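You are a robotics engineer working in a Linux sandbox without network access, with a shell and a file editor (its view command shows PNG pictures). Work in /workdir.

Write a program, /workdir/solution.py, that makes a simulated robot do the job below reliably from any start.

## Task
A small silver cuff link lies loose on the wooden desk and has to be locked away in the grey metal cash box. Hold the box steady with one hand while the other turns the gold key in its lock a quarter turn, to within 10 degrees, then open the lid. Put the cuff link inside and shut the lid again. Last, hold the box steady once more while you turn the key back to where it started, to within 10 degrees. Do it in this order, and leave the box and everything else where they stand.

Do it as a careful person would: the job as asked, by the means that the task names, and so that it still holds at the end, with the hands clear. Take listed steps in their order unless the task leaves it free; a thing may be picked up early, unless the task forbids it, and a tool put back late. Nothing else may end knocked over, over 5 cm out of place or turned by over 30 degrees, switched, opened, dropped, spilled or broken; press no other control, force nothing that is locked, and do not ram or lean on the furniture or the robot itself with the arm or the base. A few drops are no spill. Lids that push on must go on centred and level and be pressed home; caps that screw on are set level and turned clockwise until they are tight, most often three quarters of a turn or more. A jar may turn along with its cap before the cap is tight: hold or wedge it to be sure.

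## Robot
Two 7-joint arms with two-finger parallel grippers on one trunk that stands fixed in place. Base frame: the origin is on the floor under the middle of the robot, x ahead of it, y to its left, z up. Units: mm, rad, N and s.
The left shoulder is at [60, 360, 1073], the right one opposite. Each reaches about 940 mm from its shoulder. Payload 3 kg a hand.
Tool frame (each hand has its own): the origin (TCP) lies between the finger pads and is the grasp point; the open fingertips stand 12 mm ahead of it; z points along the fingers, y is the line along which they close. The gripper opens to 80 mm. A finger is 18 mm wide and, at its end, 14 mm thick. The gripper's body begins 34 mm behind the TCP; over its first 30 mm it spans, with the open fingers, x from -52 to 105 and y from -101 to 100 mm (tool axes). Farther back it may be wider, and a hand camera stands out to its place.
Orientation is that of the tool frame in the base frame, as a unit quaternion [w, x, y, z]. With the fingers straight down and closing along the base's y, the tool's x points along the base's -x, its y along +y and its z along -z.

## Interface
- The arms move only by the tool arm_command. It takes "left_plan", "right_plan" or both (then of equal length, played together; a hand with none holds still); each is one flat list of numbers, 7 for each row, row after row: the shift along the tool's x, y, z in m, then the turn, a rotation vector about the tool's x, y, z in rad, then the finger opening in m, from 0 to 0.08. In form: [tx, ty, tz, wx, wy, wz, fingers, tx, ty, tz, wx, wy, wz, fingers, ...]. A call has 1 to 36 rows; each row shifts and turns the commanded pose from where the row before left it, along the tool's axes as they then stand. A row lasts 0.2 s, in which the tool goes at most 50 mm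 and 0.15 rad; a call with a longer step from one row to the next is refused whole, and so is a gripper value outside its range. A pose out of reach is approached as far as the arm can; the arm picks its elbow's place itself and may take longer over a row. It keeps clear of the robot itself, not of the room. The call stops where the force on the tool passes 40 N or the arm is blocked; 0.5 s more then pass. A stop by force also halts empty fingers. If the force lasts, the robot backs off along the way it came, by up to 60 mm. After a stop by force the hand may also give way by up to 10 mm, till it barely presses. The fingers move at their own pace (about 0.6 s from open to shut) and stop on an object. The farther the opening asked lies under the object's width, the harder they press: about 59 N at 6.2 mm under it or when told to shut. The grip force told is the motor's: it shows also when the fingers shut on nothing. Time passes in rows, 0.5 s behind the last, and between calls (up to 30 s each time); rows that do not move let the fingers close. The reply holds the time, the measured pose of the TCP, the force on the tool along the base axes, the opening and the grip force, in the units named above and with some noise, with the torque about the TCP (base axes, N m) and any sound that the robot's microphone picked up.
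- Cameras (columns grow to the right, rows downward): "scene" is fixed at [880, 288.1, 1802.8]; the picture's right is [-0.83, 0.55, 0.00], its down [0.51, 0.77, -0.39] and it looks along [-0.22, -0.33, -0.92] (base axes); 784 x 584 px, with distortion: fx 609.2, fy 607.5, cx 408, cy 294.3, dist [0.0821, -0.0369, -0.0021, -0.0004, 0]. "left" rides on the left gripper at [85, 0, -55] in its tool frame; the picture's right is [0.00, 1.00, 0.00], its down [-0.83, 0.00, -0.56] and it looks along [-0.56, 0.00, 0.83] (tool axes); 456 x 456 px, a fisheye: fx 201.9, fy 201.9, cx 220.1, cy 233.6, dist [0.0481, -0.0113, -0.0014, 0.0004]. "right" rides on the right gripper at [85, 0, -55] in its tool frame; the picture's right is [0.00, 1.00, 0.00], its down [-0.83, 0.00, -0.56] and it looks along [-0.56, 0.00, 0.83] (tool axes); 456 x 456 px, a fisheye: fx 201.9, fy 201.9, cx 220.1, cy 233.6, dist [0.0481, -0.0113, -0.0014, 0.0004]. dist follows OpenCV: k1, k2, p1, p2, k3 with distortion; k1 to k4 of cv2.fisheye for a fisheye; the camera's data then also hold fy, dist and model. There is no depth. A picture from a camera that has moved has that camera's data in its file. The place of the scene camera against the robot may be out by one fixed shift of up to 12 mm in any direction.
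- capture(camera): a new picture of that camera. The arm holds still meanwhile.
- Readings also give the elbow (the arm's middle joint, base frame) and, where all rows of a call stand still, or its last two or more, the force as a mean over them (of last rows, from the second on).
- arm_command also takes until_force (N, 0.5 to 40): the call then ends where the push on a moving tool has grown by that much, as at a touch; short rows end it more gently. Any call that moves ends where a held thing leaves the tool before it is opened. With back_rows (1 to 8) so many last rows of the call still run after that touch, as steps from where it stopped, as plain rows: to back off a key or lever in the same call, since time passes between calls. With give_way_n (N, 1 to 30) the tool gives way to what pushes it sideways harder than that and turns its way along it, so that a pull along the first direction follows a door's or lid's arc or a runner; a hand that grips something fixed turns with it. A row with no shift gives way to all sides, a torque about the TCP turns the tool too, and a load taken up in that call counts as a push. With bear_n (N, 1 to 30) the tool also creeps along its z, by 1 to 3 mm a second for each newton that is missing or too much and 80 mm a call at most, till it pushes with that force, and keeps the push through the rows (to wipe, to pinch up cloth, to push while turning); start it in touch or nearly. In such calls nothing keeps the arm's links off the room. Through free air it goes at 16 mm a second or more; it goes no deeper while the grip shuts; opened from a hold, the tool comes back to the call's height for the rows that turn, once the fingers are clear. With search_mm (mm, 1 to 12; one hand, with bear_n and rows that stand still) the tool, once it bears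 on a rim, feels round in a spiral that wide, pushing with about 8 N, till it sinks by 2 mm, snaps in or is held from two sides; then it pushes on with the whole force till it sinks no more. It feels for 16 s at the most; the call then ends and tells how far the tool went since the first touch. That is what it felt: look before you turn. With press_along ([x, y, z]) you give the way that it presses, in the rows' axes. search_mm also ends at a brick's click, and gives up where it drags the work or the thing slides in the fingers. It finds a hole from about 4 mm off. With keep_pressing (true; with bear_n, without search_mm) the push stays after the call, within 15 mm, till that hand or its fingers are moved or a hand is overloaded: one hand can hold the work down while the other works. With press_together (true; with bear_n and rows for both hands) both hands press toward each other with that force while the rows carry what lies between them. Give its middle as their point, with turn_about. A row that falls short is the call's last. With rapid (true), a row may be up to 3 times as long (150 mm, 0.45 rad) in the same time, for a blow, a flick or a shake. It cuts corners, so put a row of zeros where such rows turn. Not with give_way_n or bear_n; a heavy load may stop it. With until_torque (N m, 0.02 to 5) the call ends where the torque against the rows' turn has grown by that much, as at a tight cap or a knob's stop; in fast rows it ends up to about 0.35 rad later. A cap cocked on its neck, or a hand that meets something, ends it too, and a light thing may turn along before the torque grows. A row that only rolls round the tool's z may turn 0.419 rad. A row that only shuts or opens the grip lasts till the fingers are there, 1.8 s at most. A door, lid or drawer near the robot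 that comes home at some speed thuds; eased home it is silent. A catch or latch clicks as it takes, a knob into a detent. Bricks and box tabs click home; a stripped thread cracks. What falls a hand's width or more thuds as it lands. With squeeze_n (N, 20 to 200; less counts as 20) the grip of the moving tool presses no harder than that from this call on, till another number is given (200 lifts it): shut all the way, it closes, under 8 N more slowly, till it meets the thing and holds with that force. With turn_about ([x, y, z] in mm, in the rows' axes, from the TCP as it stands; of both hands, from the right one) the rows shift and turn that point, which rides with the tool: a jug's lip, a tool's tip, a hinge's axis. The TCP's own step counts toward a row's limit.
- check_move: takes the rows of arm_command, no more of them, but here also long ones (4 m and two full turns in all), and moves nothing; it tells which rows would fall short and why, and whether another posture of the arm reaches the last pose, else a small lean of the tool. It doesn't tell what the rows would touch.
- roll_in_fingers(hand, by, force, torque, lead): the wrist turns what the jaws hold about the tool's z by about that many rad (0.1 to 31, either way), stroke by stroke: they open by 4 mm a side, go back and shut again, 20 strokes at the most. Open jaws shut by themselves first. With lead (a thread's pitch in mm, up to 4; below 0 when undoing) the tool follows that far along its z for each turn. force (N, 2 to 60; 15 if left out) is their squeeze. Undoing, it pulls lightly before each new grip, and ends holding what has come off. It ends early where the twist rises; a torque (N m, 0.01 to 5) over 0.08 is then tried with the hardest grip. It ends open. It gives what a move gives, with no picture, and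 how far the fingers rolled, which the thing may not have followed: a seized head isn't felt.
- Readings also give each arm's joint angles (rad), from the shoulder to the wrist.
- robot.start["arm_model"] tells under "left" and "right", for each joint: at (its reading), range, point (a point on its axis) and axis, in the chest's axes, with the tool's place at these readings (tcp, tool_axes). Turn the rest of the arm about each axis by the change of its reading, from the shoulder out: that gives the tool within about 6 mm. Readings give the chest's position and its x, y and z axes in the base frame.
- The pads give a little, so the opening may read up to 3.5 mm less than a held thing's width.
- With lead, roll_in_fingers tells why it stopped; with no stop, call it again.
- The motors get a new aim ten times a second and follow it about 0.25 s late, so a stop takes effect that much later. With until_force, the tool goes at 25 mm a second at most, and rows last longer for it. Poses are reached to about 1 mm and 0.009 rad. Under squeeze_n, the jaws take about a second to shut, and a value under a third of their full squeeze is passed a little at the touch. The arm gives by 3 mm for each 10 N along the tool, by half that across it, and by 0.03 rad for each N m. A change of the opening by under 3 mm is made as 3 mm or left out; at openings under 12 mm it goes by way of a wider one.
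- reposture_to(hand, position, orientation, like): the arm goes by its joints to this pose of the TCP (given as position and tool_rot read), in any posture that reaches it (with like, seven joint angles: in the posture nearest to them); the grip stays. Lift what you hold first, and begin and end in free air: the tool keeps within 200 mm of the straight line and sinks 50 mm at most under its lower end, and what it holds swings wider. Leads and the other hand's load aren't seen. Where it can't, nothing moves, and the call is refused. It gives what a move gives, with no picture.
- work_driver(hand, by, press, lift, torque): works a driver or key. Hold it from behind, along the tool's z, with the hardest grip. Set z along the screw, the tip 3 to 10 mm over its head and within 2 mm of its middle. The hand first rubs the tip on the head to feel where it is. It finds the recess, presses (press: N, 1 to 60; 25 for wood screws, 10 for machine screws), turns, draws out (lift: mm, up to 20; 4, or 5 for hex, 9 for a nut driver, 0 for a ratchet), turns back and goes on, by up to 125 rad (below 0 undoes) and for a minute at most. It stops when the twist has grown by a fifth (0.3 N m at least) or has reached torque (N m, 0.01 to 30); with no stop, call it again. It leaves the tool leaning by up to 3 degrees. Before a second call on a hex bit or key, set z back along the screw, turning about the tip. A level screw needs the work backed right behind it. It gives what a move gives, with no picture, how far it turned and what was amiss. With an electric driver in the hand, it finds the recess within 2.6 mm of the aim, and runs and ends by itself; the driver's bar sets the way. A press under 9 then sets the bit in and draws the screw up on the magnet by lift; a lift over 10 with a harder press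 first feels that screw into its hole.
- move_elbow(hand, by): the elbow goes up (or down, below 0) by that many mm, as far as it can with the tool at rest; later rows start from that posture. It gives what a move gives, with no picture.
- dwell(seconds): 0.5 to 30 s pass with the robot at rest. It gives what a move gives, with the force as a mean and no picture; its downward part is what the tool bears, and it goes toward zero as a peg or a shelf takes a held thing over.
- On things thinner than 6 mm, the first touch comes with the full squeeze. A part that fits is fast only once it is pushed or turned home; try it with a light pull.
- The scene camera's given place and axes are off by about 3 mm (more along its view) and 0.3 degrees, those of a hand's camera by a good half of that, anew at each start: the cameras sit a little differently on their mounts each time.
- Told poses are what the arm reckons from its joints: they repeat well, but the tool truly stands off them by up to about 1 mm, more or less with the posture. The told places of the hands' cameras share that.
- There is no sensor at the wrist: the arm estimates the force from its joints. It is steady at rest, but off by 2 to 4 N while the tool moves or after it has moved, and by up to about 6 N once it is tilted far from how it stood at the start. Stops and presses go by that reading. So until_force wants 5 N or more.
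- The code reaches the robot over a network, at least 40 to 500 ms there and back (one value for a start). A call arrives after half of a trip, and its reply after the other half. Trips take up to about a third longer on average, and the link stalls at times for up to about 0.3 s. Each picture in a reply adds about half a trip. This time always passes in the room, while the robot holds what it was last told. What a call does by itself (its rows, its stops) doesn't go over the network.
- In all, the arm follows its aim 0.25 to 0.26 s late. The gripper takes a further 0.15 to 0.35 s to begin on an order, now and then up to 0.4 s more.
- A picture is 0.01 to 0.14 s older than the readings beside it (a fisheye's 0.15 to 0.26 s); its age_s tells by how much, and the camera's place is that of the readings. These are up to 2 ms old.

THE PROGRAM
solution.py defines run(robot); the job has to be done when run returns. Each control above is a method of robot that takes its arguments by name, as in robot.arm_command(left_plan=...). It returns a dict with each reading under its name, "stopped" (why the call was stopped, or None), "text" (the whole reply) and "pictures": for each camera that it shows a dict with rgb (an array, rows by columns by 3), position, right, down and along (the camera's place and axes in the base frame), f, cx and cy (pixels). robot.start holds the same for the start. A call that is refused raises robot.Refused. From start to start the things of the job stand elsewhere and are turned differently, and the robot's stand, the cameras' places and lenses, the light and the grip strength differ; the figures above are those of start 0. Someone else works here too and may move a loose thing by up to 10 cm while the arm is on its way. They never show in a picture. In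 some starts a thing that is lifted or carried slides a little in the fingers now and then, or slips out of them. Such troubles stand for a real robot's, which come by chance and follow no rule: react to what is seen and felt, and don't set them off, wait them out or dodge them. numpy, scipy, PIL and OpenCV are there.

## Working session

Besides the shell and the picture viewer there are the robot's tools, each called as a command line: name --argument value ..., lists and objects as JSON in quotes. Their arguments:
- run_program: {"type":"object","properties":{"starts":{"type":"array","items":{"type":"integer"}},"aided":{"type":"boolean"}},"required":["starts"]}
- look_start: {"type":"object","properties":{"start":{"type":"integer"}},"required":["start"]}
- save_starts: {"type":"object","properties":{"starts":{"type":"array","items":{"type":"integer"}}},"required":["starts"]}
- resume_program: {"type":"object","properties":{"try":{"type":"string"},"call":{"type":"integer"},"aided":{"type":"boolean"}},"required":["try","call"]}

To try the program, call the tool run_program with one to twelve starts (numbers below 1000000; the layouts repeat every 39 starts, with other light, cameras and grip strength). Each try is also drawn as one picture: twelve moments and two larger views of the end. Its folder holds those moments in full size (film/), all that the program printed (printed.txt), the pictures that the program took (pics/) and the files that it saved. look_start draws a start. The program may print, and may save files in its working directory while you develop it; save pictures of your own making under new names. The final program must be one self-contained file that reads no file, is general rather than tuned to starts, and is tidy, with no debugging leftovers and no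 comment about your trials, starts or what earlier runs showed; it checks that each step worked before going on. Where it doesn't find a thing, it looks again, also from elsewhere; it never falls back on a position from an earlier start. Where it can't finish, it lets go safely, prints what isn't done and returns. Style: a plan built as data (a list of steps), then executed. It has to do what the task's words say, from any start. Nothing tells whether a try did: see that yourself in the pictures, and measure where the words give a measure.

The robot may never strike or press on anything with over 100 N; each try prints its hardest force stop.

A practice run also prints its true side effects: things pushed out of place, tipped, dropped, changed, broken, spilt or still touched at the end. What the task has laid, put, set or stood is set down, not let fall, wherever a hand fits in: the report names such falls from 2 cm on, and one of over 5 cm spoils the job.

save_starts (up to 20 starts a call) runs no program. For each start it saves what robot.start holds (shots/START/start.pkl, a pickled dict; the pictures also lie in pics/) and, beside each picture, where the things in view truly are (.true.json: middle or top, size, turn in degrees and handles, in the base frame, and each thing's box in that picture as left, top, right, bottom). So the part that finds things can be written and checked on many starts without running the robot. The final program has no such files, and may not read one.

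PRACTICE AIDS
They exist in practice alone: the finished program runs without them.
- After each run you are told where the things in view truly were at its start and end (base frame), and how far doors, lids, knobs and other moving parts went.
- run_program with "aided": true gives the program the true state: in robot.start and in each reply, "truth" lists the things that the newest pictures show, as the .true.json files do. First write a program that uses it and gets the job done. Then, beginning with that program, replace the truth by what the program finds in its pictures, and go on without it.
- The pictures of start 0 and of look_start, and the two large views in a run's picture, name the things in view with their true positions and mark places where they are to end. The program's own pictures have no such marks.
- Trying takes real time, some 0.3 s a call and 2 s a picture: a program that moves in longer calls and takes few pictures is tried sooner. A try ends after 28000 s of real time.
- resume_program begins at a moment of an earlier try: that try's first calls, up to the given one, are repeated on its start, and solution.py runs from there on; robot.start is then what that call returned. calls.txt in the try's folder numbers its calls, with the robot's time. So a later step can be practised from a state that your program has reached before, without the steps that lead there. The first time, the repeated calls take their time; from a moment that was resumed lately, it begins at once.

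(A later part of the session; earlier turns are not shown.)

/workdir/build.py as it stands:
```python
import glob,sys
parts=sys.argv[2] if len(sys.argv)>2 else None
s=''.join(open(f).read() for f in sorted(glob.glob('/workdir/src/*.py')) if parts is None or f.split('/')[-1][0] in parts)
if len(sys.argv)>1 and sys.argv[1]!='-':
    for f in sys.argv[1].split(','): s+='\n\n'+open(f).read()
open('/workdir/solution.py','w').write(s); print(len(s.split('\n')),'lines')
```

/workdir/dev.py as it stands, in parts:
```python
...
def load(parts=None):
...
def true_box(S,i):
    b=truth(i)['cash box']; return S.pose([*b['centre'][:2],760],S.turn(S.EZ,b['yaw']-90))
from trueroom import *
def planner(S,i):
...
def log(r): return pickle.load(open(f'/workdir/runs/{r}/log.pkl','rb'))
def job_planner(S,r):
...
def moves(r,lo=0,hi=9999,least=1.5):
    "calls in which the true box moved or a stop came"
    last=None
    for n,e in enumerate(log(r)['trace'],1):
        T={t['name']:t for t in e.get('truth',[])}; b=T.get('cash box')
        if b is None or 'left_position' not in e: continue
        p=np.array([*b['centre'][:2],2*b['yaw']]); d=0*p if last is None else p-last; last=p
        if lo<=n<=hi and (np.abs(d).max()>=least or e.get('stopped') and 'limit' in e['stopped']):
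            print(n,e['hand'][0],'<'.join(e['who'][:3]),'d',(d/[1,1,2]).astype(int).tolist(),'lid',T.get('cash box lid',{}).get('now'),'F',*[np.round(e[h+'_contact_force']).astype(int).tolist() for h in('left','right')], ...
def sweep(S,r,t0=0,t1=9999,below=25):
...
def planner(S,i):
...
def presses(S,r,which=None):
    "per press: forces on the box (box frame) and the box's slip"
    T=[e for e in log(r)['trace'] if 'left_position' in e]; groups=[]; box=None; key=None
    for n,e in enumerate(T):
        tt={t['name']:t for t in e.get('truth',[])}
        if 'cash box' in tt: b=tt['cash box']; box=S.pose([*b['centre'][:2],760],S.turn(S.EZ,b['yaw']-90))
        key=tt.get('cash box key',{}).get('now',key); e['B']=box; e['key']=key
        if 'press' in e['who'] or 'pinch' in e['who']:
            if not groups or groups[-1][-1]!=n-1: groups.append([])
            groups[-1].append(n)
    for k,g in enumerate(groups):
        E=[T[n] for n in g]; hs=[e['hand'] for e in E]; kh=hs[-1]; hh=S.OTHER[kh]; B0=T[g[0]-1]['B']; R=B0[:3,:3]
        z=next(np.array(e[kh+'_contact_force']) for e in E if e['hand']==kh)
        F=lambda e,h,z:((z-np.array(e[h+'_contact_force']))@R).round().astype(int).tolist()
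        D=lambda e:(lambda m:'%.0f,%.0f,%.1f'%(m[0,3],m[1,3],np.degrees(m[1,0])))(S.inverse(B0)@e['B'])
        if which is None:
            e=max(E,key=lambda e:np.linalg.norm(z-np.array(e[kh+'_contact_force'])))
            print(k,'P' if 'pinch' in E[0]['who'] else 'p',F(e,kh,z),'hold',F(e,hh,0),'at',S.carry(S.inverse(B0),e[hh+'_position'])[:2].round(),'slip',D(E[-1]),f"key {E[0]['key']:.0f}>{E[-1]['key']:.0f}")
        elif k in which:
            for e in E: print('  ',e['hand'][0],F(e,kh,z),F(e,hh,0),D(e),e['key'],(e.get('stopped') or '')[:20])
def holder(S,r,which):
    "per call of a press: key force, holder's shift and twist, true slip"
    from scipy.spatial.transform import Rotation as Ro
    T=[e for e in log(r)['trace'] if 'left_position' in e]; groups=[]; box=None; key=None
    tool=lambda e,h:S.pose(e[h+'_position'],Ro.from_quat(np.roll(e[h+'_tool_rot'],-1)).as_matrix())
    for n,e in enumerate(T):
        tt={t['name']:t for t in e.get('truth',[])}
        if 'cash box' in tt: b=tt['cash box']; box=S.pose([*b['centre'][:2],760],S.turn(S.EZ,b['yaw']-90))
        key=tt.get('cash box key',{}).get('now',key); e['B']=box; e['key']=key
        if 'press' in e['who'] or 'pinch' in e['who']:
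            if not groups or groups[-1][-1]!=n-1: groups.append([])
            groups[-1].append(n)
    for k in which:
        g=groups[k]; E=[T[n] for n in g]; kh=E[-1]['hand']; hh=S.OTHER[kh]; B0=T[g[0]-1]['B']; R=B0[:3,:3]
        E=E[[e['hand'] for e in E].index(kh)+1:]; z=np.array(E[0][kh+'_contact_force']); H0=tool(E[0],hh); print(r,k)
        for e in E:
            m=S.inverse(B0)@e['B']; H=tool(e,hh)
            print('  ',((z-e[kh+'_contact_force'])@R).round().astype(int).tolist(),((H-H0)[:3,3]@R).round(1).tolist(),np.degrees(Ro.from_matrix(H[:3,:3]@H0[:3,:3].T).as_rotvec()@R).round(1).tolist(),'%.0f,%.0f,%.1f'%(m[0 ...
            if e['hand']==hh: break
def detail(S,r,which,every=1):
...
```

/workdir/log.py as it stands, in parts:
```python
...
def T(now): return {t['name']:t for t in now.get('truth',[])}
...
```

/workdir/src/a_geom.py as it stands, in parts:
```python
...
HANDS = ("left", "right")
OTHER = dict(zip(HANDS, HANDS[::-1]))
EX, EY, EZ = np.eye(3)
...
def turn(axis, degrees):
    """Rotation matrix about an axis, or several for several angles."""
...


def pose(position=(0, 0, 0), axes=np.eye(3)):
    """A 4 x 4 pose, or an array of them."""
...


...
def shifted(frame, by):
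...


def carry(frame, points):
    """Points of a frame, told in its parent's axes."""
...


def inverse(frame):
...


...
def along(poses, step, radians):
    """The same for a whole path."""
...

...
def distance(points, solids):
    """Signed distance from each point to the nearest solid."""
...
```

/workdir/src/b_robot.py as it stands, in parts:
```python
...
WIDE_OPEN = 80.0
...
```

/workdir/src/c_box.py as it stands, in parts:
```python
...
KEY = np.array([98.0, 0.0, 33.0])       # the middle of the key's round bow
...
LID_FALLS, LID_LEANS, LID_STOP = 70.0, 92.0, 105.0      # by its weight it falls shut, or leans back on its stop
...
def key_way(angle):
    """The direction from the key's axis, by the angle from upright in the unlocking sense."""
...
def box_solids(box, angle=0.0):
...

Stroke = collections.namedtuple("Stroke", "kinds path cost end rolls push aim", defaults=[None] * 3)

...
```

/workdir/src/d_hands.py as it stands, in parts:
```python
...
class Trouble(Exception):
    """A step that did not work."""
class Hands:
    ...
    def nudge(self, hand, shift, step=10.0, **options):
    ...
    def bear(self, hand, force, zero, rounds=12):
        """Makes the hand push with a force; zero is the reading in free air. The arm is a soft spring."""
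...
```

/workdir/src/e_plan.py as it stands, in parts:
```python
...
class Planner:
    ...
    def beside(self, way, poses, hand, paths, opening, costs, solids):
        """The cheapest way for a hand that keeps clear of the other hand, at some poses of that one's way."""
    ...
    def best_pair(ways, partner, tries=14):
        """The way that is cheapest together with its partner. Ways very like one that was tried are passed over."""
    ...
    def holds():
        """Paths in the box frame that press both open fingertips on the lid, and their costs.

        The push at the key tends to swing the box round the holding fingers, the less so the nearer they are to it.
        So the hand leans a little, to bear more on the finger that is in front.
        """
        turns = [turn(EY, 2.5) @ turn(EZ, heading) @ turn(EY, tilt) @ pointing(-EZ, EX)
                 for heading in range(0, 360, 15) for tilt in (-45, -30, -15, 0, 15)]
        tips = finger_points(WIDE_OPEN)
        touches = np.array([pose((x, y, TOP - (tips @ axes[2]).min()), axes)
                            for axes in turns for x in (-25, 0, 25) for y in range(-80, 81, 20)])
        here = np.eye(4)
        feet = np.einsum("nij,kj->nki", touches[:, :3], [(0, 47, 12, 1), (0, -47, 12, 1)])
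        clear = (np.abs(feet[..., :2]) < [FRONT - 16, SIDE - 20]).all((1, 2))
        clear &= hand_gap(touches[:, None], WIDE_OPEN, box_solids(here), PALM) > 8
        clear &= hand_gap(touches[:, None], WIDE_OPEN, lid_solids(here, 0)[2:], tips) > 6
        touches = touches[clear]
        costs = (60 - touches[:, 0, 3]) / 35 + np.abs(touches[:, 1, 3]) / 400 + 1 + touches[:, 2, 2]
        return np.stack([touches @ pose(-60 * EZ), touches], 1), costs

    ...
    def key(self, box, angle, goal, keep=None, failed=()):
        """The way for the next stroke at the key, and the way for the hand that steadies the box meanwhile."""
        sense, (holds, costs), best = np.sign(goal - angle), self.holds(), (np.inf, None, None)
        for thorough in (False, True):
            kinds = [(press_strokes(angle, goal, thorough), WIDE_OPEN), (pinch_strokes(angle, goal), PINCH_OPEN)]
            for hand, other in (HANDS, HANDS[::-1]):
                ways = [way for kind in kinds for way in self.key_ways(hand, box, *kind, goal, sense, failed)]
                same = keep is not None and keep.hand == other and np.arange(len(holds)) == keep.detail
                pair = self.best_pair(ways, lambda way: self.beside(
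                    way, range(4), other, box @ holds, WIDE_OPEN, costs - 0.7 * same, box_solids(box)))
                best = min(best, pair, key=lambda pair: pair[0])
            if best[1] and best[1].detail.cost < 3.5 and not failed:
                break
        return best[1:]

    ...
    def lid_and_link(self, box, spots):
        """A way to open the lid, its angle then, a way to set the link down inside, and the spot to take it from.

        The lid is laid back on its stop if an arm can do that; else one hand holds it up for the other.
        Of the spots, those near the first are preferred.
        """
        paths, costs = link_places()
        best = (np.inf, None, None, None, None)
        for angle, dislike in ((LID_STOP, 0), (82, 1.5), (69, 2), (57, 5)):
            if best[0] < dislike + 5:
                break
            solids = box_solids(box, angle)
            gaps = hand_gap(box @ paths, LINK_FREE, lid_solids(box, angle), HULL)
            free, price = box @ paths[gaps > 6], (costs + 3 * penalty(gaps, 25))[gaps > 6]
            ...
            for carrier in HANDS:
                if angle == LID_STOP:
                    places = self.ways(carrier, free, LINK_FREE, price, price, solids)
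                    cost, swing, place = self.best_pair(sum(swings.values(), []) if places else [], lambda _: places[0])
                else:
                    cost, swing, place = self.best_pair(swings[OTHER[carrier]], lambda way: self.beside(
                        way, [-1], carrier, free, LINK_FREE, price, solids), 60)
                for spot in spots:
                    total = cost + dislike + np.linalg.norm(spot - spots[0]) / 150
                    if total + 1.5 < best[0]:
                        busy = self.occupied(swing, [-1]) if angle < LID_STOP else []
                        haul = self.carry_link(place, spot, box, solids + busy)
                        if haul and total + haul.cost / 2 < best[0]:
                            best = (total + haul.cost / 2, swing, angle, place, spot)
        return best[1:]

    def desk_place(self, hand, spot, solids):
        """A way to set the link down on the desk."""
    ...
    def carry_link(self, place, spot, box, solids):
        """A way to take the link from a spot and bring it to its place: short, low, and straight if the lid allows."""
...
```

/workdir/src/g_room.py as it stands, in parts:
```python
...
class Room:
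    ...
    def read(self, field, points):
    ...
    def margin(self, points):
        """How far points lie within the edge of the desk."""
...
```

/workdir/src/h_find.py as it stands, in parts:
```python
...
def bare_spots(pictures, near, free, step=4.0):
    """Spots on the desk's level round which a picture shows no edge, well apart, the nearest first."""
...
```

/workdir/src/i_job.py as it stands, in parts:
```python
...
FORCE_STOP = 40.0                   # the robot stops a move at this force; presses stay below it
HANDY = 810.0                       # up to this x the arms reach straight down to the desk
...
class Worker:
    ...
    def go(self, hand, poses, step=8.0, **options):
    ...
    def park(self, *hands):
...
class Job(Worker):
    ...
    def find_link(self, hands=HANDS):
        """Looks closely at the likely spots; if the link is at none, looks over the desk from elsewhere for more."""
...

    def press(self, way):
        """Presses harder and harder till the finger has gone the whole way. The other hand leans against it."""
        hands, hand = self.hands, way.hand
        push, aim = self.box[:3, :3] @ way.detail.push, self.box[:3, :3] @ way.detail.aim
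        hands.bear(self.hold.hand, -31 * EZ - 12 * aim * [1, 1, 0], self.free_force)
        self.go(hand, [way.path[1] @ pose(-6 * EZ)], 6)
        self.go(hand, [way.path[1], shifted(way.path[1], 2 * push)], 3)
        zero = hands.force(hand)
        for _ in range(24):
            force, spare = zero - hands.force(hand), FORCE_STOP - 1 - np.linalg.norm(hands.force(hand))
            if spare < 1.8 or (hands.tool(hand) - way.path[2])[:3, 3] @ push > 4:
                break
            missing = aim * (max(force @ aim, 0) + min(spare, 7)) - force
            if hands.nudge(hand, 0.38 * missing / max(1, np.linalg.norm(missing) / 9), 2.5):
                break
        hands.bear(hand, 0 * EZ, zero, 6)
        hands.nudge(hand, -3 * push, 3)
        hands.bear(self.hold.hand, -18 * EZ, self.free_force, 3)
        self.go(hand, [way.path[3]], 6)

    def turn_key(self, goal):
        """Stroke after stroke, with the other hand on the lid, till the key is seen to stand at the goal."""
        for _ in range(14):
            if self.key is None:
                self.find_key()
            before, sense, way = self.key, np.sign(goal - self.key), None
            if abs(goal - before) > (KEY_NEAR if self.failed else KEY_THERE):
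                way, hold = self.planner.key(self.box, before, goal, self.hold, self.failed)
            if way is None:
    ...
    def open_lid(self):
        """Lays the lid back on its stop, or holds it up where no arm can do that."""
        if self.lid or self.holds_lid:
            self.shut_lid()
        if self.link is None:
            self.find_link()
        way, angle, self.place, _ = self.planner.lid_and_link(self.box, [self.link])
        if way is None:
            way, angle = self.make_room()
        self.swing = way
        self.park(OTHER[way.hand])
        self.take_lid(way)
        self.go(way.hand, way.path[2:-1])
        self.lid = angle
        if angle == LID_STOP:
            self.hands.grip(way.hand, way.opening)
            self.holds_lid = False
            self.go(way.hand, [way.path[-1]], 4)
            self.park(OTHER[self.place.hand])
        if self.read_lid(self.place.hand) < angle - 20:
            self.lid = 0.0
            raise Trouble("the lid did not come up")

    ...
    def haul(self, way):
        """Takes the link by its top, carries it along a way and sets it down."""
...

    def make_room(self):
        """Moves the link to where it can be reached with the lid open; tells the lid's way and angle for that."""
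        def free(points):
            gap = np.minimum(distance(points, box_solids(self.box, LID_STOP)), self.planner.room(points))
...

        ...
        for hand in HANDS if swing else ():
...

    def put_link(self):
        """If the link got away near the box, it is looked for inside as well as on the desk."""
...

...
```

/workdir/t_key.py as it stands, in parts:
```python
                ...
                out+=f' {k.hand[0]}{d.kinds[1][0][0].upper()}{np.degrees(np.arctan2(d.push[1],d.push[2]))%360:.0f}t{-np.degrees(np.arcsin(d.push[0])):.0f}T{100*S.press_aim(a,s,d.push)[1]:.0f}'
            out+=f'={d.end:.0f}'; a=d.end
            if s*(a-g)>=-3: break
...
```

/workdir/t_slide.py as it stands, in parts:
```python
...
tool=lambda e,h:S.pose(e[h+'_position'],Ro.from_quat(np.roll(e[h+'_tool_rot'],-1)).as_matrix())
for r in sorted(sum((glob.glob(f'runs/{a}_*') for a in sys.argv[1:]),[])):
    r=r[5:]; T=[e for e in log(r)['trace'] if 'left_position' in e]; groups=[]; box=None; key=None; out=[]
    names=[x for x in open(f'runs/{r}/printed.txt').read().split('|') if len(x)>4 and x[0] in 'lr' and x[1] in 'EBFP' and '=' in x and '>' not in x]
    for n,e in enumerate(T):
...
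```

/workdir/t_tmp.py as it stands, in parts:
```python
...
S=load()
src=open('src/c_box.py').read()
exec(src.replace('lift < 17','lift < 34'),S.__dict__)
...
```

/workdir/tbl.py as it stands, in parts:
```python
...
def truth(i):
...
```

```bash
cd /workdir; cat > t_depth.py <<'E'
from dev import *
from scipy.spatial.transform import Rotation as Ro
S=load()
tool=lambda e,h:S.pose(e[h+'_position'],Ro.from_quat(np.roll(e[h+'_tool_rot'],-1)).as_matrix())
for r in sorted(sum((glob.glob(f'runs/{a}_*') for a in sys.argv[1:]),[])):
    r=r[5:]; T=[e for e in log(r)['trace'] if 'left_position' in e]; groups=[]; box=None; key=None; out=[]
    names=[x for x in open(f'runs/{r}/printed.txt').read().split('|') if len(x)>4 and x[0] in 'lr' and x[1] in 'EBFP' and '=' in x and '>' not in x]
    for n,e in enumerate(T):
        tt={t['name']:t for t in e.get('truth',[])}
        if 'cash box' in tt: b=tt['cash box']; box=S.pose([*b['centre'][:2],760],S.turn(S.EZ,b['yaw']-90))
        key=tt.get('cash box key',{}).get('now',key); e['B']=box; e['key']=key
        if 'press' in e['who']:
            if not groups or groups[-1][-1]!=n-1: groups.append([])
            groups[-1].append(n)
    last=None
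    for g,nm in zip(groups,names):
        E=[T[n] for n in g]; kh=E[-1]['hand']; hh=S.OTHER[kh]; B=E[0]['B']
        E=E[[e['hand'] for e in E].index(kh)+1:]; E=[e for e in E if 'bear' not in e['who'] and e['hand']==kh][:-2]
        a=float(nm[2:nm.index('=')]); push=B[:3,:3]@S.key_way(a); W=tool(E[0],kh)
        c=S.carry(S.inverse(W),S.carry(B,S.KEY)); z=np.array(E[0][kh+'_contact_force'])
        f=np.array([S.carry(tool(e,kh),c)-S.carry(W,c) for e in E]); t=np.array([(tool(e,kh)-W)[:3,3] for e in E])
        side=np.linalg.norm(f-np.outer(f@push,push),axis=1)
        if nm[:4]!=last: out.append(f"{nm[1:5]} n{len(E)} F{np.linalg.norm(z-E[-1][kh+'_contact_force']):.0f} t{t[-1]@push:.0f} f{f[-1]@push:.0f} s{side.max():.0f} k{E[0]['key']:.0f}>{E[-1]['key']:.0f}")
        last=nm[:4]
    print(r[4:],*out,sep=' | ')
E
python3 t_depth.py 033 034
```

```text
start12 | B126 n9 F37 t12 f12 s2 k0>31 | E151 n10 F35 t8 f5 s1 k31>35 | E143 n11 F35 t11 f8 s2 k36>45 | E179 n14 F5 t10 f8 s8 k52>81 | E146 n11 F37 t4 f3 s1 k90>89 | E156 n11 F33 t2 f2 s1 k88>88 | B130 n9 F37 t8 f8 s1 k87>86 | E155 n11 F35 t5 f4 s2 k86>85
start18 | B138 n15 F34 t14 f13 s2 k20>52 | E180 n18 F36 t15 f11 s3 k52>86
start3 | E143 n12 F36 t15 f13 s4 k0>46 | E178 n15 F37 t12 f10 s8 k46>90 | E182 n9 F9 t18 f18 s8 k90>90 | B213 n13 F34 t10 f10 s1 k90>90 | E145 n12 F35 t5 f4 s1 k90>90 | E151 n11 F34 t4 f3 s1 k90>89 | E149 n12 F36 t5 f4 s1 k87>86 | E151 n12 F35 t5 f4 s1 k86>85 | E149 n11 F35 t5 f4 s1 k84>84
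start31 | B131 n8 F30 t11 f11 s3 k10>37 | E161 n12 F36 t13 f10 s2 k37>66 | E192 n13 F33 t9 f7 s3 k67>90 | E137 n9 F36 t6 f4 s1 k90>90
start6 | E156 n12 F36 t13 f11 s4 k24>58 | E184 n11 F33 t9 f7 s4 k58>87
start9 | B144 n12 F34 t9 f8 s2 k25>29 | E158 n13 F32 t9 f6 s2 k31>43 | E168 n13 F32 t10 f7 s2 k45>53 | E178 n15 F34 t11 f8 s2 k55>75 | E194 n12 F35 t6 f4 s2 k75>76
start12 | B126 n10 F5 t15 f15 s3 k0>32 | E148 n10 F39 t10 f8 s3 k32>41 | E174 n13 F39 t5 f2 s3 k41>42 | E149 n25 F25 t6 f5 s1 k43>44 | E170 n12 F37 t7 f4 s3 k44>55 | E150 n11 F36 t3 f3 s1 k90>90
start14 | F138 n16 F23 t23 f21 s8 k0>8 | B149 n16 F37 t16 f15 s4 k8>55 | B164 n16 F36 t11 f10 s1 k56>76 | E193 n19 F35 t13 f8 s2 k76>88 | P322 n13 F21 t17 f17 s4 k88>87
start22 | E158 n14 F38 t14 f11 s4 k25>67 | E195 n16 F40 t10 f7 s4 k67>90
start27
start34 | B155 n16 F39 t15 f14 s3 k30>61 | E186 n19 F35 t16 f12 s4 k62>90 | B143 n14 F39 t9 f9 s2 k90>69 | E251 n17 F8 t15 f12 s2 k11>-0
start9 | B145 n15 F39 t11 f10 s1 k25>41 | E168 n16 F37 t11 f8 s2 k41>66 | E198 n13 F35 t6 f4 s3 k66>68
```

```bash
cd /workdir; cp -r src src_bak4; python3 - <<'E'
import re
p='src/i_job.py'; s=open(p).read()
old=s[s.index("    def press(self, way):"):s.index("    def turn_key(self, goal):")]
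new='''    def press(self, way):
        """Presses harder and harder till the finger has gone the whole way. The other hand leans against it.

        The press ends early if the finger slips aside, or if the box begins to tip or slide and takes that hand along.
        """
        hands, hand, holder = self.hands, way.hand, self.hold.hand
        push, aim = self.box[:3, :3] @ way.detail.push, self.box[:3, :3] @ way.detail.aim
        hands.bear(holder, -31 * EZ - 12 * aim * [1, 1, 0], self.free_force)
        self.go(hand, [way.path[1] @ pose(-6 * EZ)], 6)
        self.go(hand, [way.path[1], shifted(way.path[1], 2 * push)], 3)
        zero, held, key = hands.force(hand), hands.tool(holder), carry(self.box, KEY)
        for _ in range(24):
            force, spare = zero - hands.force(hand), FORCE_STOP - 1 - np.linalg.norm(hands.force(hand))
            past = carry(hands.tool(hand) @ inverse(way.path[2]), key) - key
            taken = (hands.tool(holder) - held)[:3, 3]
            if spare < 1.8 or past @ push > 3 or np.linalg.norm(np.cross(past, push)) > 7.5:
                break
            if taken[2] > 0.45 or np.linalg.norm(taken) > 3:
                break
            missing = aim * (max(force @ aim, 0) + min(spare, 7 if aim[2] < 0.2 else 4)) - force
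            if hands.nudge(hand, 0.38 * missing / max(1, np.linalg.norm(missing) / 9), 2.5):
                break
        hands.bear(hand, 0 * EZ, zero, 6)
        hands.nudge(hand, -3 * push, 3)
        hands.bear(holder, -18 * EZ, self.free_force, 3)
        self.go(hand, [way.path[3]], 6)

'''
s=s.replace(old,new); open(p,'w').write(s)
p='src/e_plan.py'; s=open(p).read()
s=s.replace("for axes in turns for x in (-25, 0, 25) for y in range(-80, 81, 20)])","for axes in turns for x in (-25, 0, 25, 50) for y in range(-80, 81, 20)])")
s=s.replace('''                same = keep is not None and keep.hand == other and np.arange(len(holds)) == keep.detail
                pair = self.best_pair(ways, lambda way: self.beside(
                    way, range(4), other, box @ holds, WIDE_OPEN, costs - 0.7 * same, box_solids(box)))
''','''                same = keep is not None and keep.hand == other and np.arange(len(holds)) == keep.detail
                pair = self.best_pair(ways, lambda way: self.beside(
                    way, range(4), other, box @ holds, WIDE_OPEN,
                    costs * (1 + 4 * max(way.detail.aim[2], 0)) - 0.7 * same, box_solids(box)))
''')
open(p,'w').write(s)
p='src/c_box.py'; s=open(p).read()
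s=s.replace('defaults=[None] * 3)','defaults=[None, None, 0 * EZ])')
open(p,'w').write(s)
p='t_key.py'; s=open(p).read()
s=s.replace("out+=f'={d.end:.0f}'; a=d.end","out+=f'={d.end:.0f}@{H[0,3]:.0f}'; a=d.end")
open(p,'w').write(s)
E
(python3 t_key.py 14 0 3 12 34 7 & python3 t_key.py 16 9 2 20 33 11; wait)
```

```text
14 x866 f  68 || lF138t13T26=38@25 lB153t8T36=53@25 lB158t6T36=59@25 lE191t8T32=91@-25 || lP318t-6T15=58@25 lB282t-0T13=22@-25 lE250t13T17=-10@-25 21s
16 x750 f  20 || lB141t-0T29=42@0 lB162t-0T37=63@0 lE183t4T37=84@0 lE216t6T32=116@0 || lP324t-0T17=63@0 lP315t-0T17=54@25 lP309t-0T17=48@25 lB276t-0T14=15@0 lE250t8T20=-10@0 65s
 0 x793 f 119 || lP25>25l35o=25@50 lB150t8T34=50@25 lE182t8T32=83@0 lP-30>-15l35o=98@50 || lP30>-30l35o=30@50 lP-5>-5l30o=-5@50 60s
 9 x831 f-131 || rP20>25l45i=25@50 rB145t8T35=45@50 rE170t8T34=71@-0 rE196t8T34=96@0 || rP30>-30l35o=30@50 rP15>-5l25o=-5@50 28s
 3 x809 f -71 || rE144t6T27=44@-25 rE170t8T34=70@-25 rE180t4T38=80@-25 rB213t-0T33=101@25 || rE145t13T32=65@-25 rE135t8T36=55@-25 rP-15>-25l35o=45@50 rP-15>-25l35o=35@50 rP-10>-10l30o=-10@50 19s
12 x841 f -94 || rB125t-0T29=26@50 rE151t13T32=51@0 rE176t8T34=76@0 rP-25>-5l40o=96@50 || rE150t13T33=70@0 rB118t-0T33=44@50 rP0>-5l45i=-5@50 16s
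 2 x848 f-178 || rP30>30l35o=30@25 lB145t8T36=45@50 rE170t8T34=71@0 rE186t8T36=86@0 lP-25>-15l40o=96@50 || rP30>-30l35o=30@0 rP-15>-15l35i=-15@0 33s
34 x733 f  39 || lP20>30l20i=30@0 lB155t8T34=55@0 lE180t8T34=81@0 lE201t8T35=101@0 || lB145t-0T36=78@25 lP35>15l20i=15@0 lP5>5l10i=5@0 lE233t8T25=-27@0 38s
20 x761 f  80 || lP-5>25l35o=25@50 lB145t8T35=45@50 lE170t8T34=71@-25 lE196t8T34=96@-25 || lP25>-5l35o=60@50 lP25>-5l35o=-5@50 51s
 7 x742 f  77 || lP-5>30l35o=30@50 lB145t8T36=45@50 lE170t13T32=70@25 lE195t8T34=96@-25 || lP30>-10l35o=50@50 lP20>-10l45i=-10@50 33s
33 x857 f  81 || lP30>30l35o=30@-0 lB145t8T36=45@50 lB155t4T38=56@-0 lE188t13T30=88@-25 || lB145t-0T36=78@-0 lP35>25l20i=25@-25 lB277t-0T18=16@50 lE241t13T18=-19@-0 19s
11 x764 f  92 || lP-5>25l45i=25@50 lB145t8T35=45@50 lE170t13T32=70@25 lE195t8T34=96@25 || lP25>-25l45i=40@50 lP15>-10l35o=-10@50 15s
```

```bash
cd /workdir; sed -i 's/for x in (-25, 0, 25, 50) for y/for x in (-25, 0, 25) for y/' src/e_plan.py; cat t_lid.py; cat runs/034_start9/printed.txt | cut -c1-900; python3 -c "
from dev import *
S=load()
P,L=job_planner(S,'034_start9'); B=L['job']['box']
print(B.round(2)); print(truth(9)['cuff link'])
"
```

```text
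from dev import *
S=load()
for i in map(int,sys.argv[1:]):
    P=planner(S,i); B=true_box(S,i); t=time.time(); out=f'{i} f{front(i)}'; c=np.array([*truth(i)['cuff link']['centre'][:2],760.])
    w,a,p,s=P.lid_and_link(B,[c])
    if not w:
        w,a,p,s=P.lid_and_link(B,[np.array([670,y,760.]) for y in (200,270,340,410)]); out+=' moved'
    if w:
        h=P.carry_link(p,s,B,S.box_solids(B,a)+(P.occupied(w,[-1]) if a<100 else []))
        out+=f' {w.hand[0]}{ {8:"H",70:"T",None:"K"}[w.detail.width]}{a:.0f}c{w.cost:.0f} {p.hand[0]}{p.cost:.0f} h{h.cost:.0f} lift{p.path[1,2,3]-784.5:.0f} top{h.path[:,2,3].max()-760:.0f}'
    print(out,f'{time.time()-t:.0f}s',end=' | ',flush=True)
L5 47@-6,-5 11|L5 21@-5,-14 9|L3 30@-1,-1 3|k0/0|h|rP25>25=25|w2|k25/25(-3,0,0)|h|rB145=46|k43/41(-4,1,0)|h|rE168=69|k66/66|h|rE198=98|k67/68|h|rP-30>-15=82|w21|k78/79|rP-30>-10=98|w21|k90/90|[600s]|rK69 l|lid69/70.8(3,0,-0)|top94|L1 13@4,1|w17|lid0/-0.0(3,0,-0)|[715s]|k90/90|h|rP30>-30=30|w19|k30/28|h|rP15>-5=-5|w2|k0/0|[907s]|The cuff link is locked away.
[[-6.500e-01  7.600e-01  0.000e+00  8.349e+02]
 [-7.600e-01 -6.500e-01  0.000e+00  5.792e+01]
 [ 0.000e+00  0.000e+00  1.000e+00  7.600e+02]
 [ 0.000e+00  0.000e+00  0.000e+00  1.000e+00]]
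{'name': 'cuff link', 'centre': [699.0, 382.0, 768.0], 'size': [19.0, 19.0, 17.0], 'yaw': -171.0, 'tilt': 0, 'foot_top_z': [760.0, 777.0], 'box': [168, 284, 181, 297], 'cams': ['s', 'r']}
```

```bash
cd /workdir; cat src/h_find.py | sed -n 95,194p; cat src/g_room.py
```

```text
    best = scores.argmax()
    weights = np.exp((scores - scores[best]) / 0.006) * (np.abs(angles - angles[best]) <= 10)
    return np.average(angles, weights=weights), scores[best], shifts[best]


def silhouette(frame, low, high, eye):
    """The outline of a slice of the box between two heights, as an eye sees it: points and directions."""
    middle, half = np.array([-0.8, 0, (low + high) / 2]), SKIN + EZ * (high - low) / 2
    eye, edges = carry(inverse(frame), eye) - middle, []
    for a, b in itertools.combinations([EX, -EX, EY, -EY, EZ, -EZ], 2):
        way = np.abs(np.cross(a, b))
        if way.any() and ((eye - a * half) @ a) * ((eye - b * half) @ b) < 0:
            edges += [((a + b) * half + k * way, way) for k in np.arange(8 - half @ way, half @ way - 6, 4)]
    points, ways = map(np.array, zip(*edges))
    return carry(frame, middle + points), ways @ frame[:3, :3].T


def open_box_edges(angle, eye):
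    """The outlines of the body and of the raised lid, each where the other does not hide it."""
    here = np.eye(4)
    parts = [(silhouette(here, FOOT, SEAM, eye), lid_solids(here, angle)),
             (silhouette(lid_frame(angle), SEAM, SHOULDER, eye), body_solids(here))]
    edges = []
    for (points, ways), solids in parts:
        rays = points + np.arange(0, 260, 10)[:, None, None] * unit(eye - points)
        shown = distance(rays, solids[:1]).min(0) > 4
        edges.append(np.hstack([points, ways])[shown])
    edges = np.vstack(edges)
    return edges[:, :3], edges[:, 3:], np.zeros(len(edges), bool)


def fit_lid(pictures, box):
    """How far the lid stands open, and the box's pose if that is clearly another than the given one."""
    models = {0: box_edges} | {angle: functools.partial(open_box_edges, angle) for angle in range(45, 106, 4)}
    fits = {angle: fit_edges(pictures, box, edges, 16, SLIDING) for angle, edges in models.items()}
    angle = max(fits, key=lambda angle: fits[angle][1])
    moved, fit = fits[angle]
    return angle, moved if fit > fit_edges(pictures, box, models[angle], 3, SLIDING)[1] + 0.08 else box


# ---------------------------------------------------------------- finding the cuff link

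def link_map(picture, grid, step):
    """How much each point of a level grid looks like the link: a small drab patch, alone on lighter or redder ground."""
    colours = cv2.GaussianBlur(np.log(picture.colours(grid).clip(0) + 15), (0, 0), 1.8 / step)

    def circle(radius, count):
        shifts = np.int32(np.round(key_way(np.arange(count) * 360 / count)[:, 1:] * radius / step))
        return np.array([np.roll(colours, shift, (0, 1)) for shift in shifts])

    inner, outer, tone = circle(4.5, 6), circle(17, 20), np.float32([2, -1, 0])
    middle, ground = inner.mean(0), np.median(outer, 0)
    contrast = ground @ tone - np.sort(inner @ tone, 0)[-2]
    alone = np.sort(np.linalg.norm(outer - middle, axis=-1), 0)[1] / (0.6 * np.linalg.norm(ground - middle, axis=-1) + 0.03)
    rough = np.median(np.linalg.norm(outer - ground, axis=-1), 0)
    red, green, blue = np.moveaxis(middle, -1, 0)
    drab = ((0.5 - (red - green)) / 0.15).clip(0, 1) * ((green - blue - 0.05) / 0.15).clip(0, 1) * (red > green - 0.1)
    return (contrast / 0.4).clip(0, 1) * alone.clip(0, 1) * drab / (1 + (rough / 0.15) ** 2)


def link_spots(pictures, centre, half, step, free):
    """Places round a centre that look like the link: (likeness, place), the best first.

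    They have to show at one place on the centre's level in several pictures, which things on other levels do not.
    """
    grid = level_grid(centre + 6 * EZ, np.add(half, 30), step)
    maps = np.array([cv2.GaussianBlur(link_map(picture, grid, step), (0, 0), 3 / step) for picture in pictures])
    maps = np.sort(maps * [picture.shows(grid) for picture in pictures], 0)[(len(pictures) - 1) // 3:]
    likeness = maps[0] * free(grid) * (np.abs(grid - centre)[..., :2] <= half).all(-1)
    spots = []
    while len(spots) < 5 and likeness.max() > 0.02:
        at = np.unravel_index(likeness.argmax(), likeness.shape)
        gap = np.linalg.norm(grid - grid[at], axis=-1)
        spots.append((likeness[at], np.average(grid[gap < 14], 0, maps.mean(0)[gap < 14]) - 6 * EZ))
        likeness[gap < 30] = 0
    return spots


def link_inside(picture, box, step=2.0):
    """Whether a patch that is warmer than the grey round it shows on the floor of the open box."""
    floor = level_grid((0, 0, WALL + 4), (FRONT - 9, SIDE - 9), step)
    eye = carry(inverse(box), picture.position)
    at_rim = floor + (eye - floor) * (RIM - WALL - 4) / (eye[2] - WALL - 4)
    seen = picture.shows(carry(box, floor)) & (np.abs(at_rim[..., :2]) < [FRONT - 7, SIDE - 7]).all(-1)
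    tint = seen * warmth(picture.colours(carry(box, floor)).clip(0))
    patch, around = (ndimage.gaussian_filter(tint, size) / (ndimage.gaussian_filter(1.0 * seen, size) + 0.02)
                     for size in (3 / step, 14 / step))
    return (patch - around)[seen].max(initial=0) > 0.06


def bare_spots(pictures, near, free, step=4.0):
    """Spots on the desk's level round which a picture shows no edge, well apart, the nearest first."""
    grid, bare, spots = level_grid(near, 450, step), False, []
    for picture in pictures:
        slope = ndimage.gaussian_gradient_magnitude(np.log(picture.colours(grid).mean(-1).clip(0) + 15), 1)
        bare = bare | (step * ndimage.distance_transform_edt(picture.shows(grid) & (slope < 0.05)) > 34)
    for spot in sorted(grid[bare & free(grid)], key=lambda spot: np.linalg.norm(spot - near)):
        if all(np.linalg.norm(spot - other) > 70 for other in spots):
            spots.append(spot)
    return spots


# ---------------------------------------------------------------- the room

def stereo_points(pictures, focal=170.0, half=270):
    """Points of the room, from pictures that one camera took at places side by side, facing the same way."""
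    first = pictures[0]
    u, v = np.meshgrid(np.arange(-half, half + 1.0), np.arange(-half, half / 2))
    rays = np.stack([u / focal, v / focal, np.ones_like(u)], -1) @ first.frame[:3, :3].T
    flat, size = [], u.shape[::-1]
    for picture in pictures:
        far = picture.position + 1000 * rays
        colour = np.log(picture.colours(far).clip(0) + 25)
        detail = cv2.GaussianBlur(colour, (0, 0), 0.7) - cv2.GaussianBlur(colour, (0, 0), 2.5)
        seen = cv2.erode(np.uint8(picture.shows(far)), np.ones((7, 7))) > 0
        flat.append((detail, np.float32(seen)))

    def window(image):
        return cv2.GaussianBlur(image, (0, 0), 2.0)

    def energy(image):
        return window((image * image).sum(-1))

    own, nearness, costs = energy(flat[0][0]), np.arange(0, 1 / 150, 1 / 14000), []
    for near in nearness:
        misses = []
        for picture, (detail, seen) in zip(pictures[1:], flat[1:]):
            x, y, _ = carry(inverse(first.frame), picture.position) * near * focal
            shift = np.float32([[1, 0, x], [0, 1, y]])
            detail = cv2.warpAffine(detail, shift, size)
            miss = energy(detail - flat[0][0]) / (energy(detail) + own + 1e-4)
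            misses.append(np.where(cv2.warpAffine(seen, shift, size) > 0.99, miss, 1))
        costs.append((np.minimum(misses[0], misses[2]) + np.minimum(misses[1], misses[3])) / 2)
    costs = np.array(costs)
    best = costs.argmin(0).clip(1, len(costs) - 2)
    before, least, after = (np.take_along_axis(costs, (best + k)[None], 0)[0] for k in (-1, 0, 1))
    rival = np.where(np.abs(np.arange(len(costs))[:, None, None] - best) > 3, costs, 1).min(0)
    near = (best + ((before - after) / (2 * (before + after - 2 * least) + 1e-6)).clip(-1, 1)) * nearness[1]
    slope = ndimage.gaussian_gradient_magnitude(flat[0][0].sum(-1), 0.8)
    sure = (flat[0][1] > 0) & (own > 6e-4) & (slope > 0.5 * ndimage.maximum_filter(slope, 7))
    sure &= (least < 0.2) & (rival > 2 * least + 0.03) & (near > 1 / 1500)
    return first.position + rays[sure] / near[sure, None]


class Room:
    """Tells the distance to whatever stands on the desk or hangs over it, and how far the desk's top reaches."""

    LOW, SIZE, STEP = np.array([200, -900, DESK]), (115, 190, 75), 10.0

    def __init__(self, points):
        counts = self.count(points[points[:, 2] > DESK + 22])
        taken = (counts > 0) & (27 * ndimage.uniform_filter(counts, 3) > 11.5)
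        taken[..., :15] = np.maximum.accumulate(taken[..., 14::-1], 2)[..., ::-1]
        self.field = np.float32(self.STEP * ndimage.distance_transform_edt(~taken))
        level = self.count(points)[..., 0]
        cells = np.argwhere((level > 0) & (25 * ndimage.uniform_filter(level - counts[..., :12].sum(2), 5) > 8))
        top = np.zeros(self.SIZE[:2], np.uint8)
        if len(cells):
            cv2.fillConvexPoly(top, cv2.convexHull(np.int32(cells[:, ::-1])), 1)
        self.top = self.STEP * (ndimage.distance_transform_edt(top) - ndimage.distance_transform_edt(1 - top))

    def count(self, points):
        cells = np.int32(np.round((points - self.LOW) / self.STEP))
        counts = np.zeros(self.SIZE, np.float32)
        np.add.at(counts, tuple(cells[((cells >= 0) & (cells < self.SIZE)).all(1)].T), 1)
        return counts

    def read(self, field, points):
        cells = np.moveaxis((points - self.LOW) / self.STEP, -1, 0)
        return ndimage.map_coordinates(field, cells[:field.ndim], order=1, mode="nearest")

    def __call__(self, points):
        return self.read(self.field, points) - 2

    def margin(self, points):
        """How far points lie within the edge of the desk."""
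        return self.read(self.top, points) - self.STEP
```

```bash
cd /workdir; (python3 t_lid.py $(seq 0 19) > /tmp/a.txt & python3 t_lid.py $(seq 20 38) > /tmp/b.txt; wait); cat /tmp/a.txt /tmp/b.txt | tr '|' '\n'
```

```text
0 f119 rH105c2 l0 h2 lift0 top94 5s 
 1 f-83 lH105c0 l0 h5 lift0 top264 4s 
 2 f-178 lK69c6 r3 h11 lift7 top94 18s 
 3 f-71 rH105c2 r0 h11 lift0 top264 9s 
 4 f-171 lT105c3 l0 h4 lift0 top94 3s 
 5 f-25 rH105c0 l1 h5 lift0 top94 3s 
 6 f-87 moved lH105c0 l0 h6 lift0 top264 20s 
 7 f77 lT105c4 l0 h2 lift0 top94 3s 
 8 f104 rH105c2 l0 h2 lift0 top94 3s 
 9 f-131 rK69c7 l15 h4 lift21 top94 10s 
 10 f-7 rH105c0 l1 h4 lift0 top94 4s 
 11 f92 lT105c4 l0 h2 lift0 top94 4s 
 12 f-94 lH105c0 l0 h4 lift0 top94 3s 
 13 f-117 lH105c0 l0 h5 lift0 top264 3s 
 14 f68 rH57c2 l14 h3 lift19 top94 9s 
 15 f-115 lH105c3 l0 h2 lift0 top94 3s 
 16 f20 lH105c0 l0 h3 lift0 top94 3s 
 17 f96 rH105c3 l0 h2 lift0 top94 4s 
 18 f108 rH105c2 r2 h3 lift1 top94 4s 
 19 f162 rK69c4 l4 h2 lift7 top94 14s 
 20 f80 rH82c3 l0 h2 lift0 top94 8s 
 21 f-106 lH105c0 l0 h5 lift0 top264 4s 
 22 f-92 moved lH105c0 l0 h7 lift0 top264 19s 
 23 f-98 lH105c0 l0 h5 lift0 top264 3s 
 24 f130 rH69c3 l1 h2 lift0 top166 7s 
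 25 f149 rT105c1 r0 h4 lift0 top94 4s 
 26 f135 rK69c6 l5 h3 lift7 top94 11s 
 27 f12 moved 10s 
 28 f127 rH105c2 l0 h3 lift0 top94 3s 
 29 f111 rH105c2 l0 h2 lift0 top94 3s 
 30 f151 rT105c4 l0 h3 lift0 top94 3s 
 31 f-75 lH105c0 l0 h5 lift0 top264 3s 
 32 f-151 lT105c3 l0 h3 lift0 top94 3s 
 33 f81 rH69c1 l3 h3 lift7 top94 9s 
 34 f39 lH105c0 l0 h2 lift0 top94 3s 
 35 f-108 rT69c3 l15 h19 lift21 top94 14s 
 36 f-112 moved lH105c0 l0 h6 lift0 top264 20s 
 37 f-87 lH105c0 l0 h5 lift0 top94 3s 
 38 f-94 lH105c0 l0 h5 lift0 top264 2s 
 
```

```bash
cd /workdir; python3 - <<'E'
p='src/i_job.py'; s=open(p).read()
s=s.replace('''        way, angle, self.place, _ = self.planner.lid_and_link(self.box, [self.link])
        if way is None:
            way, angle = self.make_room()
        self.swing = way
''','''        way, angle, self.place, spot = self.planner.lid_and_link(self.box, [self.link, *self.spare_spots()])
        if way is None:
            raise Trouble("the arms do not reach the lid, the cuff link and the inside of the box in turn")
        if spot is not self.link:
            self.move_link(spot)
        self.swing = way
''')
old=s[s.index("    def make_room(self):"):s.index("    def put_link(self):")]
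new='''    def spare_spots(self):
        """Free spots on the desk where the link could wait, the nearest to it first."""
        def free(points):
            gap = np.minimum(distance(points, box_solids(self.box, LID_STOP)), self.planner.room(points))
            return (gap > 70) & (self.planner.room.margin(points) > 35) & (points[..., 0] < HANDY)

        spots = bare_spots(self.views, self.box[:3, 3], free)[:14]
        return sorted(spots, key=lambda spot: np.linalg.norm(spot - self.link))

    def move_link(self, spot):
        """Takes the link to a spot from which it can be put in the box once the lid is open."""
        for hand in HANDS:
            self.park(OTHER[hand])
            solids = self.solids(hand, desk=False)
            place = self.planner.desk_place(hand, spot, solids)
            way = place and self.planner.carry_link(place, self.link, self.box, solids)
            if way:
                self.haul(way)
                return self.find_link([hand])
        raise Trouble("no arm can take the cuff link out of the lid's way")

'''
s=s.replace(old,new); open(p,'w').write(s)
p='src/e_plan.py'; s=open(p).read()
s=s.replace('''        Of the spots, those near the first are preferred.
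''','''        The first spot is where the link lies; bringing it to another one beforehand is a last resort.
''')
s=s.replace('''                    total = cost + dislike + np.linalg.norm(spot - spots[0]) / 150
''','''                    total = cost + dislike + (spot is not spots[0]) * (5 + np.linalg.norm(spot - spots[0]) / 150)
''')
open(p,'w').write(s)
p='t_lid.py'; s=open(p).read()
s=s.replace('''    w,a,p,s=P.lid_and_link(B,[c])
    if not w:
        w,a,p,s=P.lid_and_link(B,[np.array([670,y,760.]) for y in (200,270,340,410)]); out+=' moved'
''','''    G=np.array([(x,y,760.) for x in (670,740,800) for y in range(-160,420,70)]); G=G[(S.distance(G,S.box_solids(B,105))>70)&(P.room(G)>70)]
    G=sorted(G,key=lambda g:np.linalg.norm(g-B[:3,3]))[:14]; G.sort(key=lambda g:np.linalg.norm(g-c))
    w,a,p,s=P.lid_and_link(B,[c,*G])
    if w and s is not c: out+=f' moved{c[:2]}>{s[:2]}'
''')
open(p,'w').write(s)
E
(python3 t_lid.py 2 3 9 14 19 6 24 20 > /tmp/a.txt & python3 t_lid.py 35 22 26 33 36 1 13 > /tmp/b.txt; wait); cat /tmp/a.txt /tmp/b.txt | tr '|' '\n'
```

```text
2 f-178 lK69c6 r3 h11 lift7 top94 18s 
 3 f-71 rH105c2 r0 h11 lift0 top264 12s 
 9 f-131 moved[699. 382.]>[670. -20.] lH57c2 r4 h3 lift7 top94 21s 
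 14 f68 rH57c2 l14 h3 lift19 top94 10s 
 19 f162 rK69c4 l4 h2 lift7 top94 18s 
 6 f-87 moved[697. 232.]>[800. -90.] lH105c0 r0 h2 lift0 top94 17s 
 24 f130 rH69c3 l1 h2 lift0 top166 8s 
 20 f80 rH82c3 l0 h2 lift0 top94 5s 
 35 f-108 moved[661. 191.]>[670. 260.] lH105c0 l0 h7 lift0 top264 18s 
 22 f-92 moved[741. 167.]>[670. 330.] lH105c0 l0 h7 lift0 top264 19s 
 26 f135 rK69c6 l5 h3 lift7 top94 15s 
 33 f81 rH69c1 l3 h3 lift7 top94 11s 
 36 f-112 moved[649. 153.]>[670. 260.] lH105c0 l0 h7 lift0 top264 20s 
 1 f-83 lH105c0 l0 h5 lift0 top264 4s 
 13 f-117 lH105c0 l0 h5 lift0 top264 4s 
 
```

```bash
cd /workdir; python3 build.py log.py; python3 -c "import ast;ast.parse(open('solution.py').read())"
```

```text
1804 lines
```

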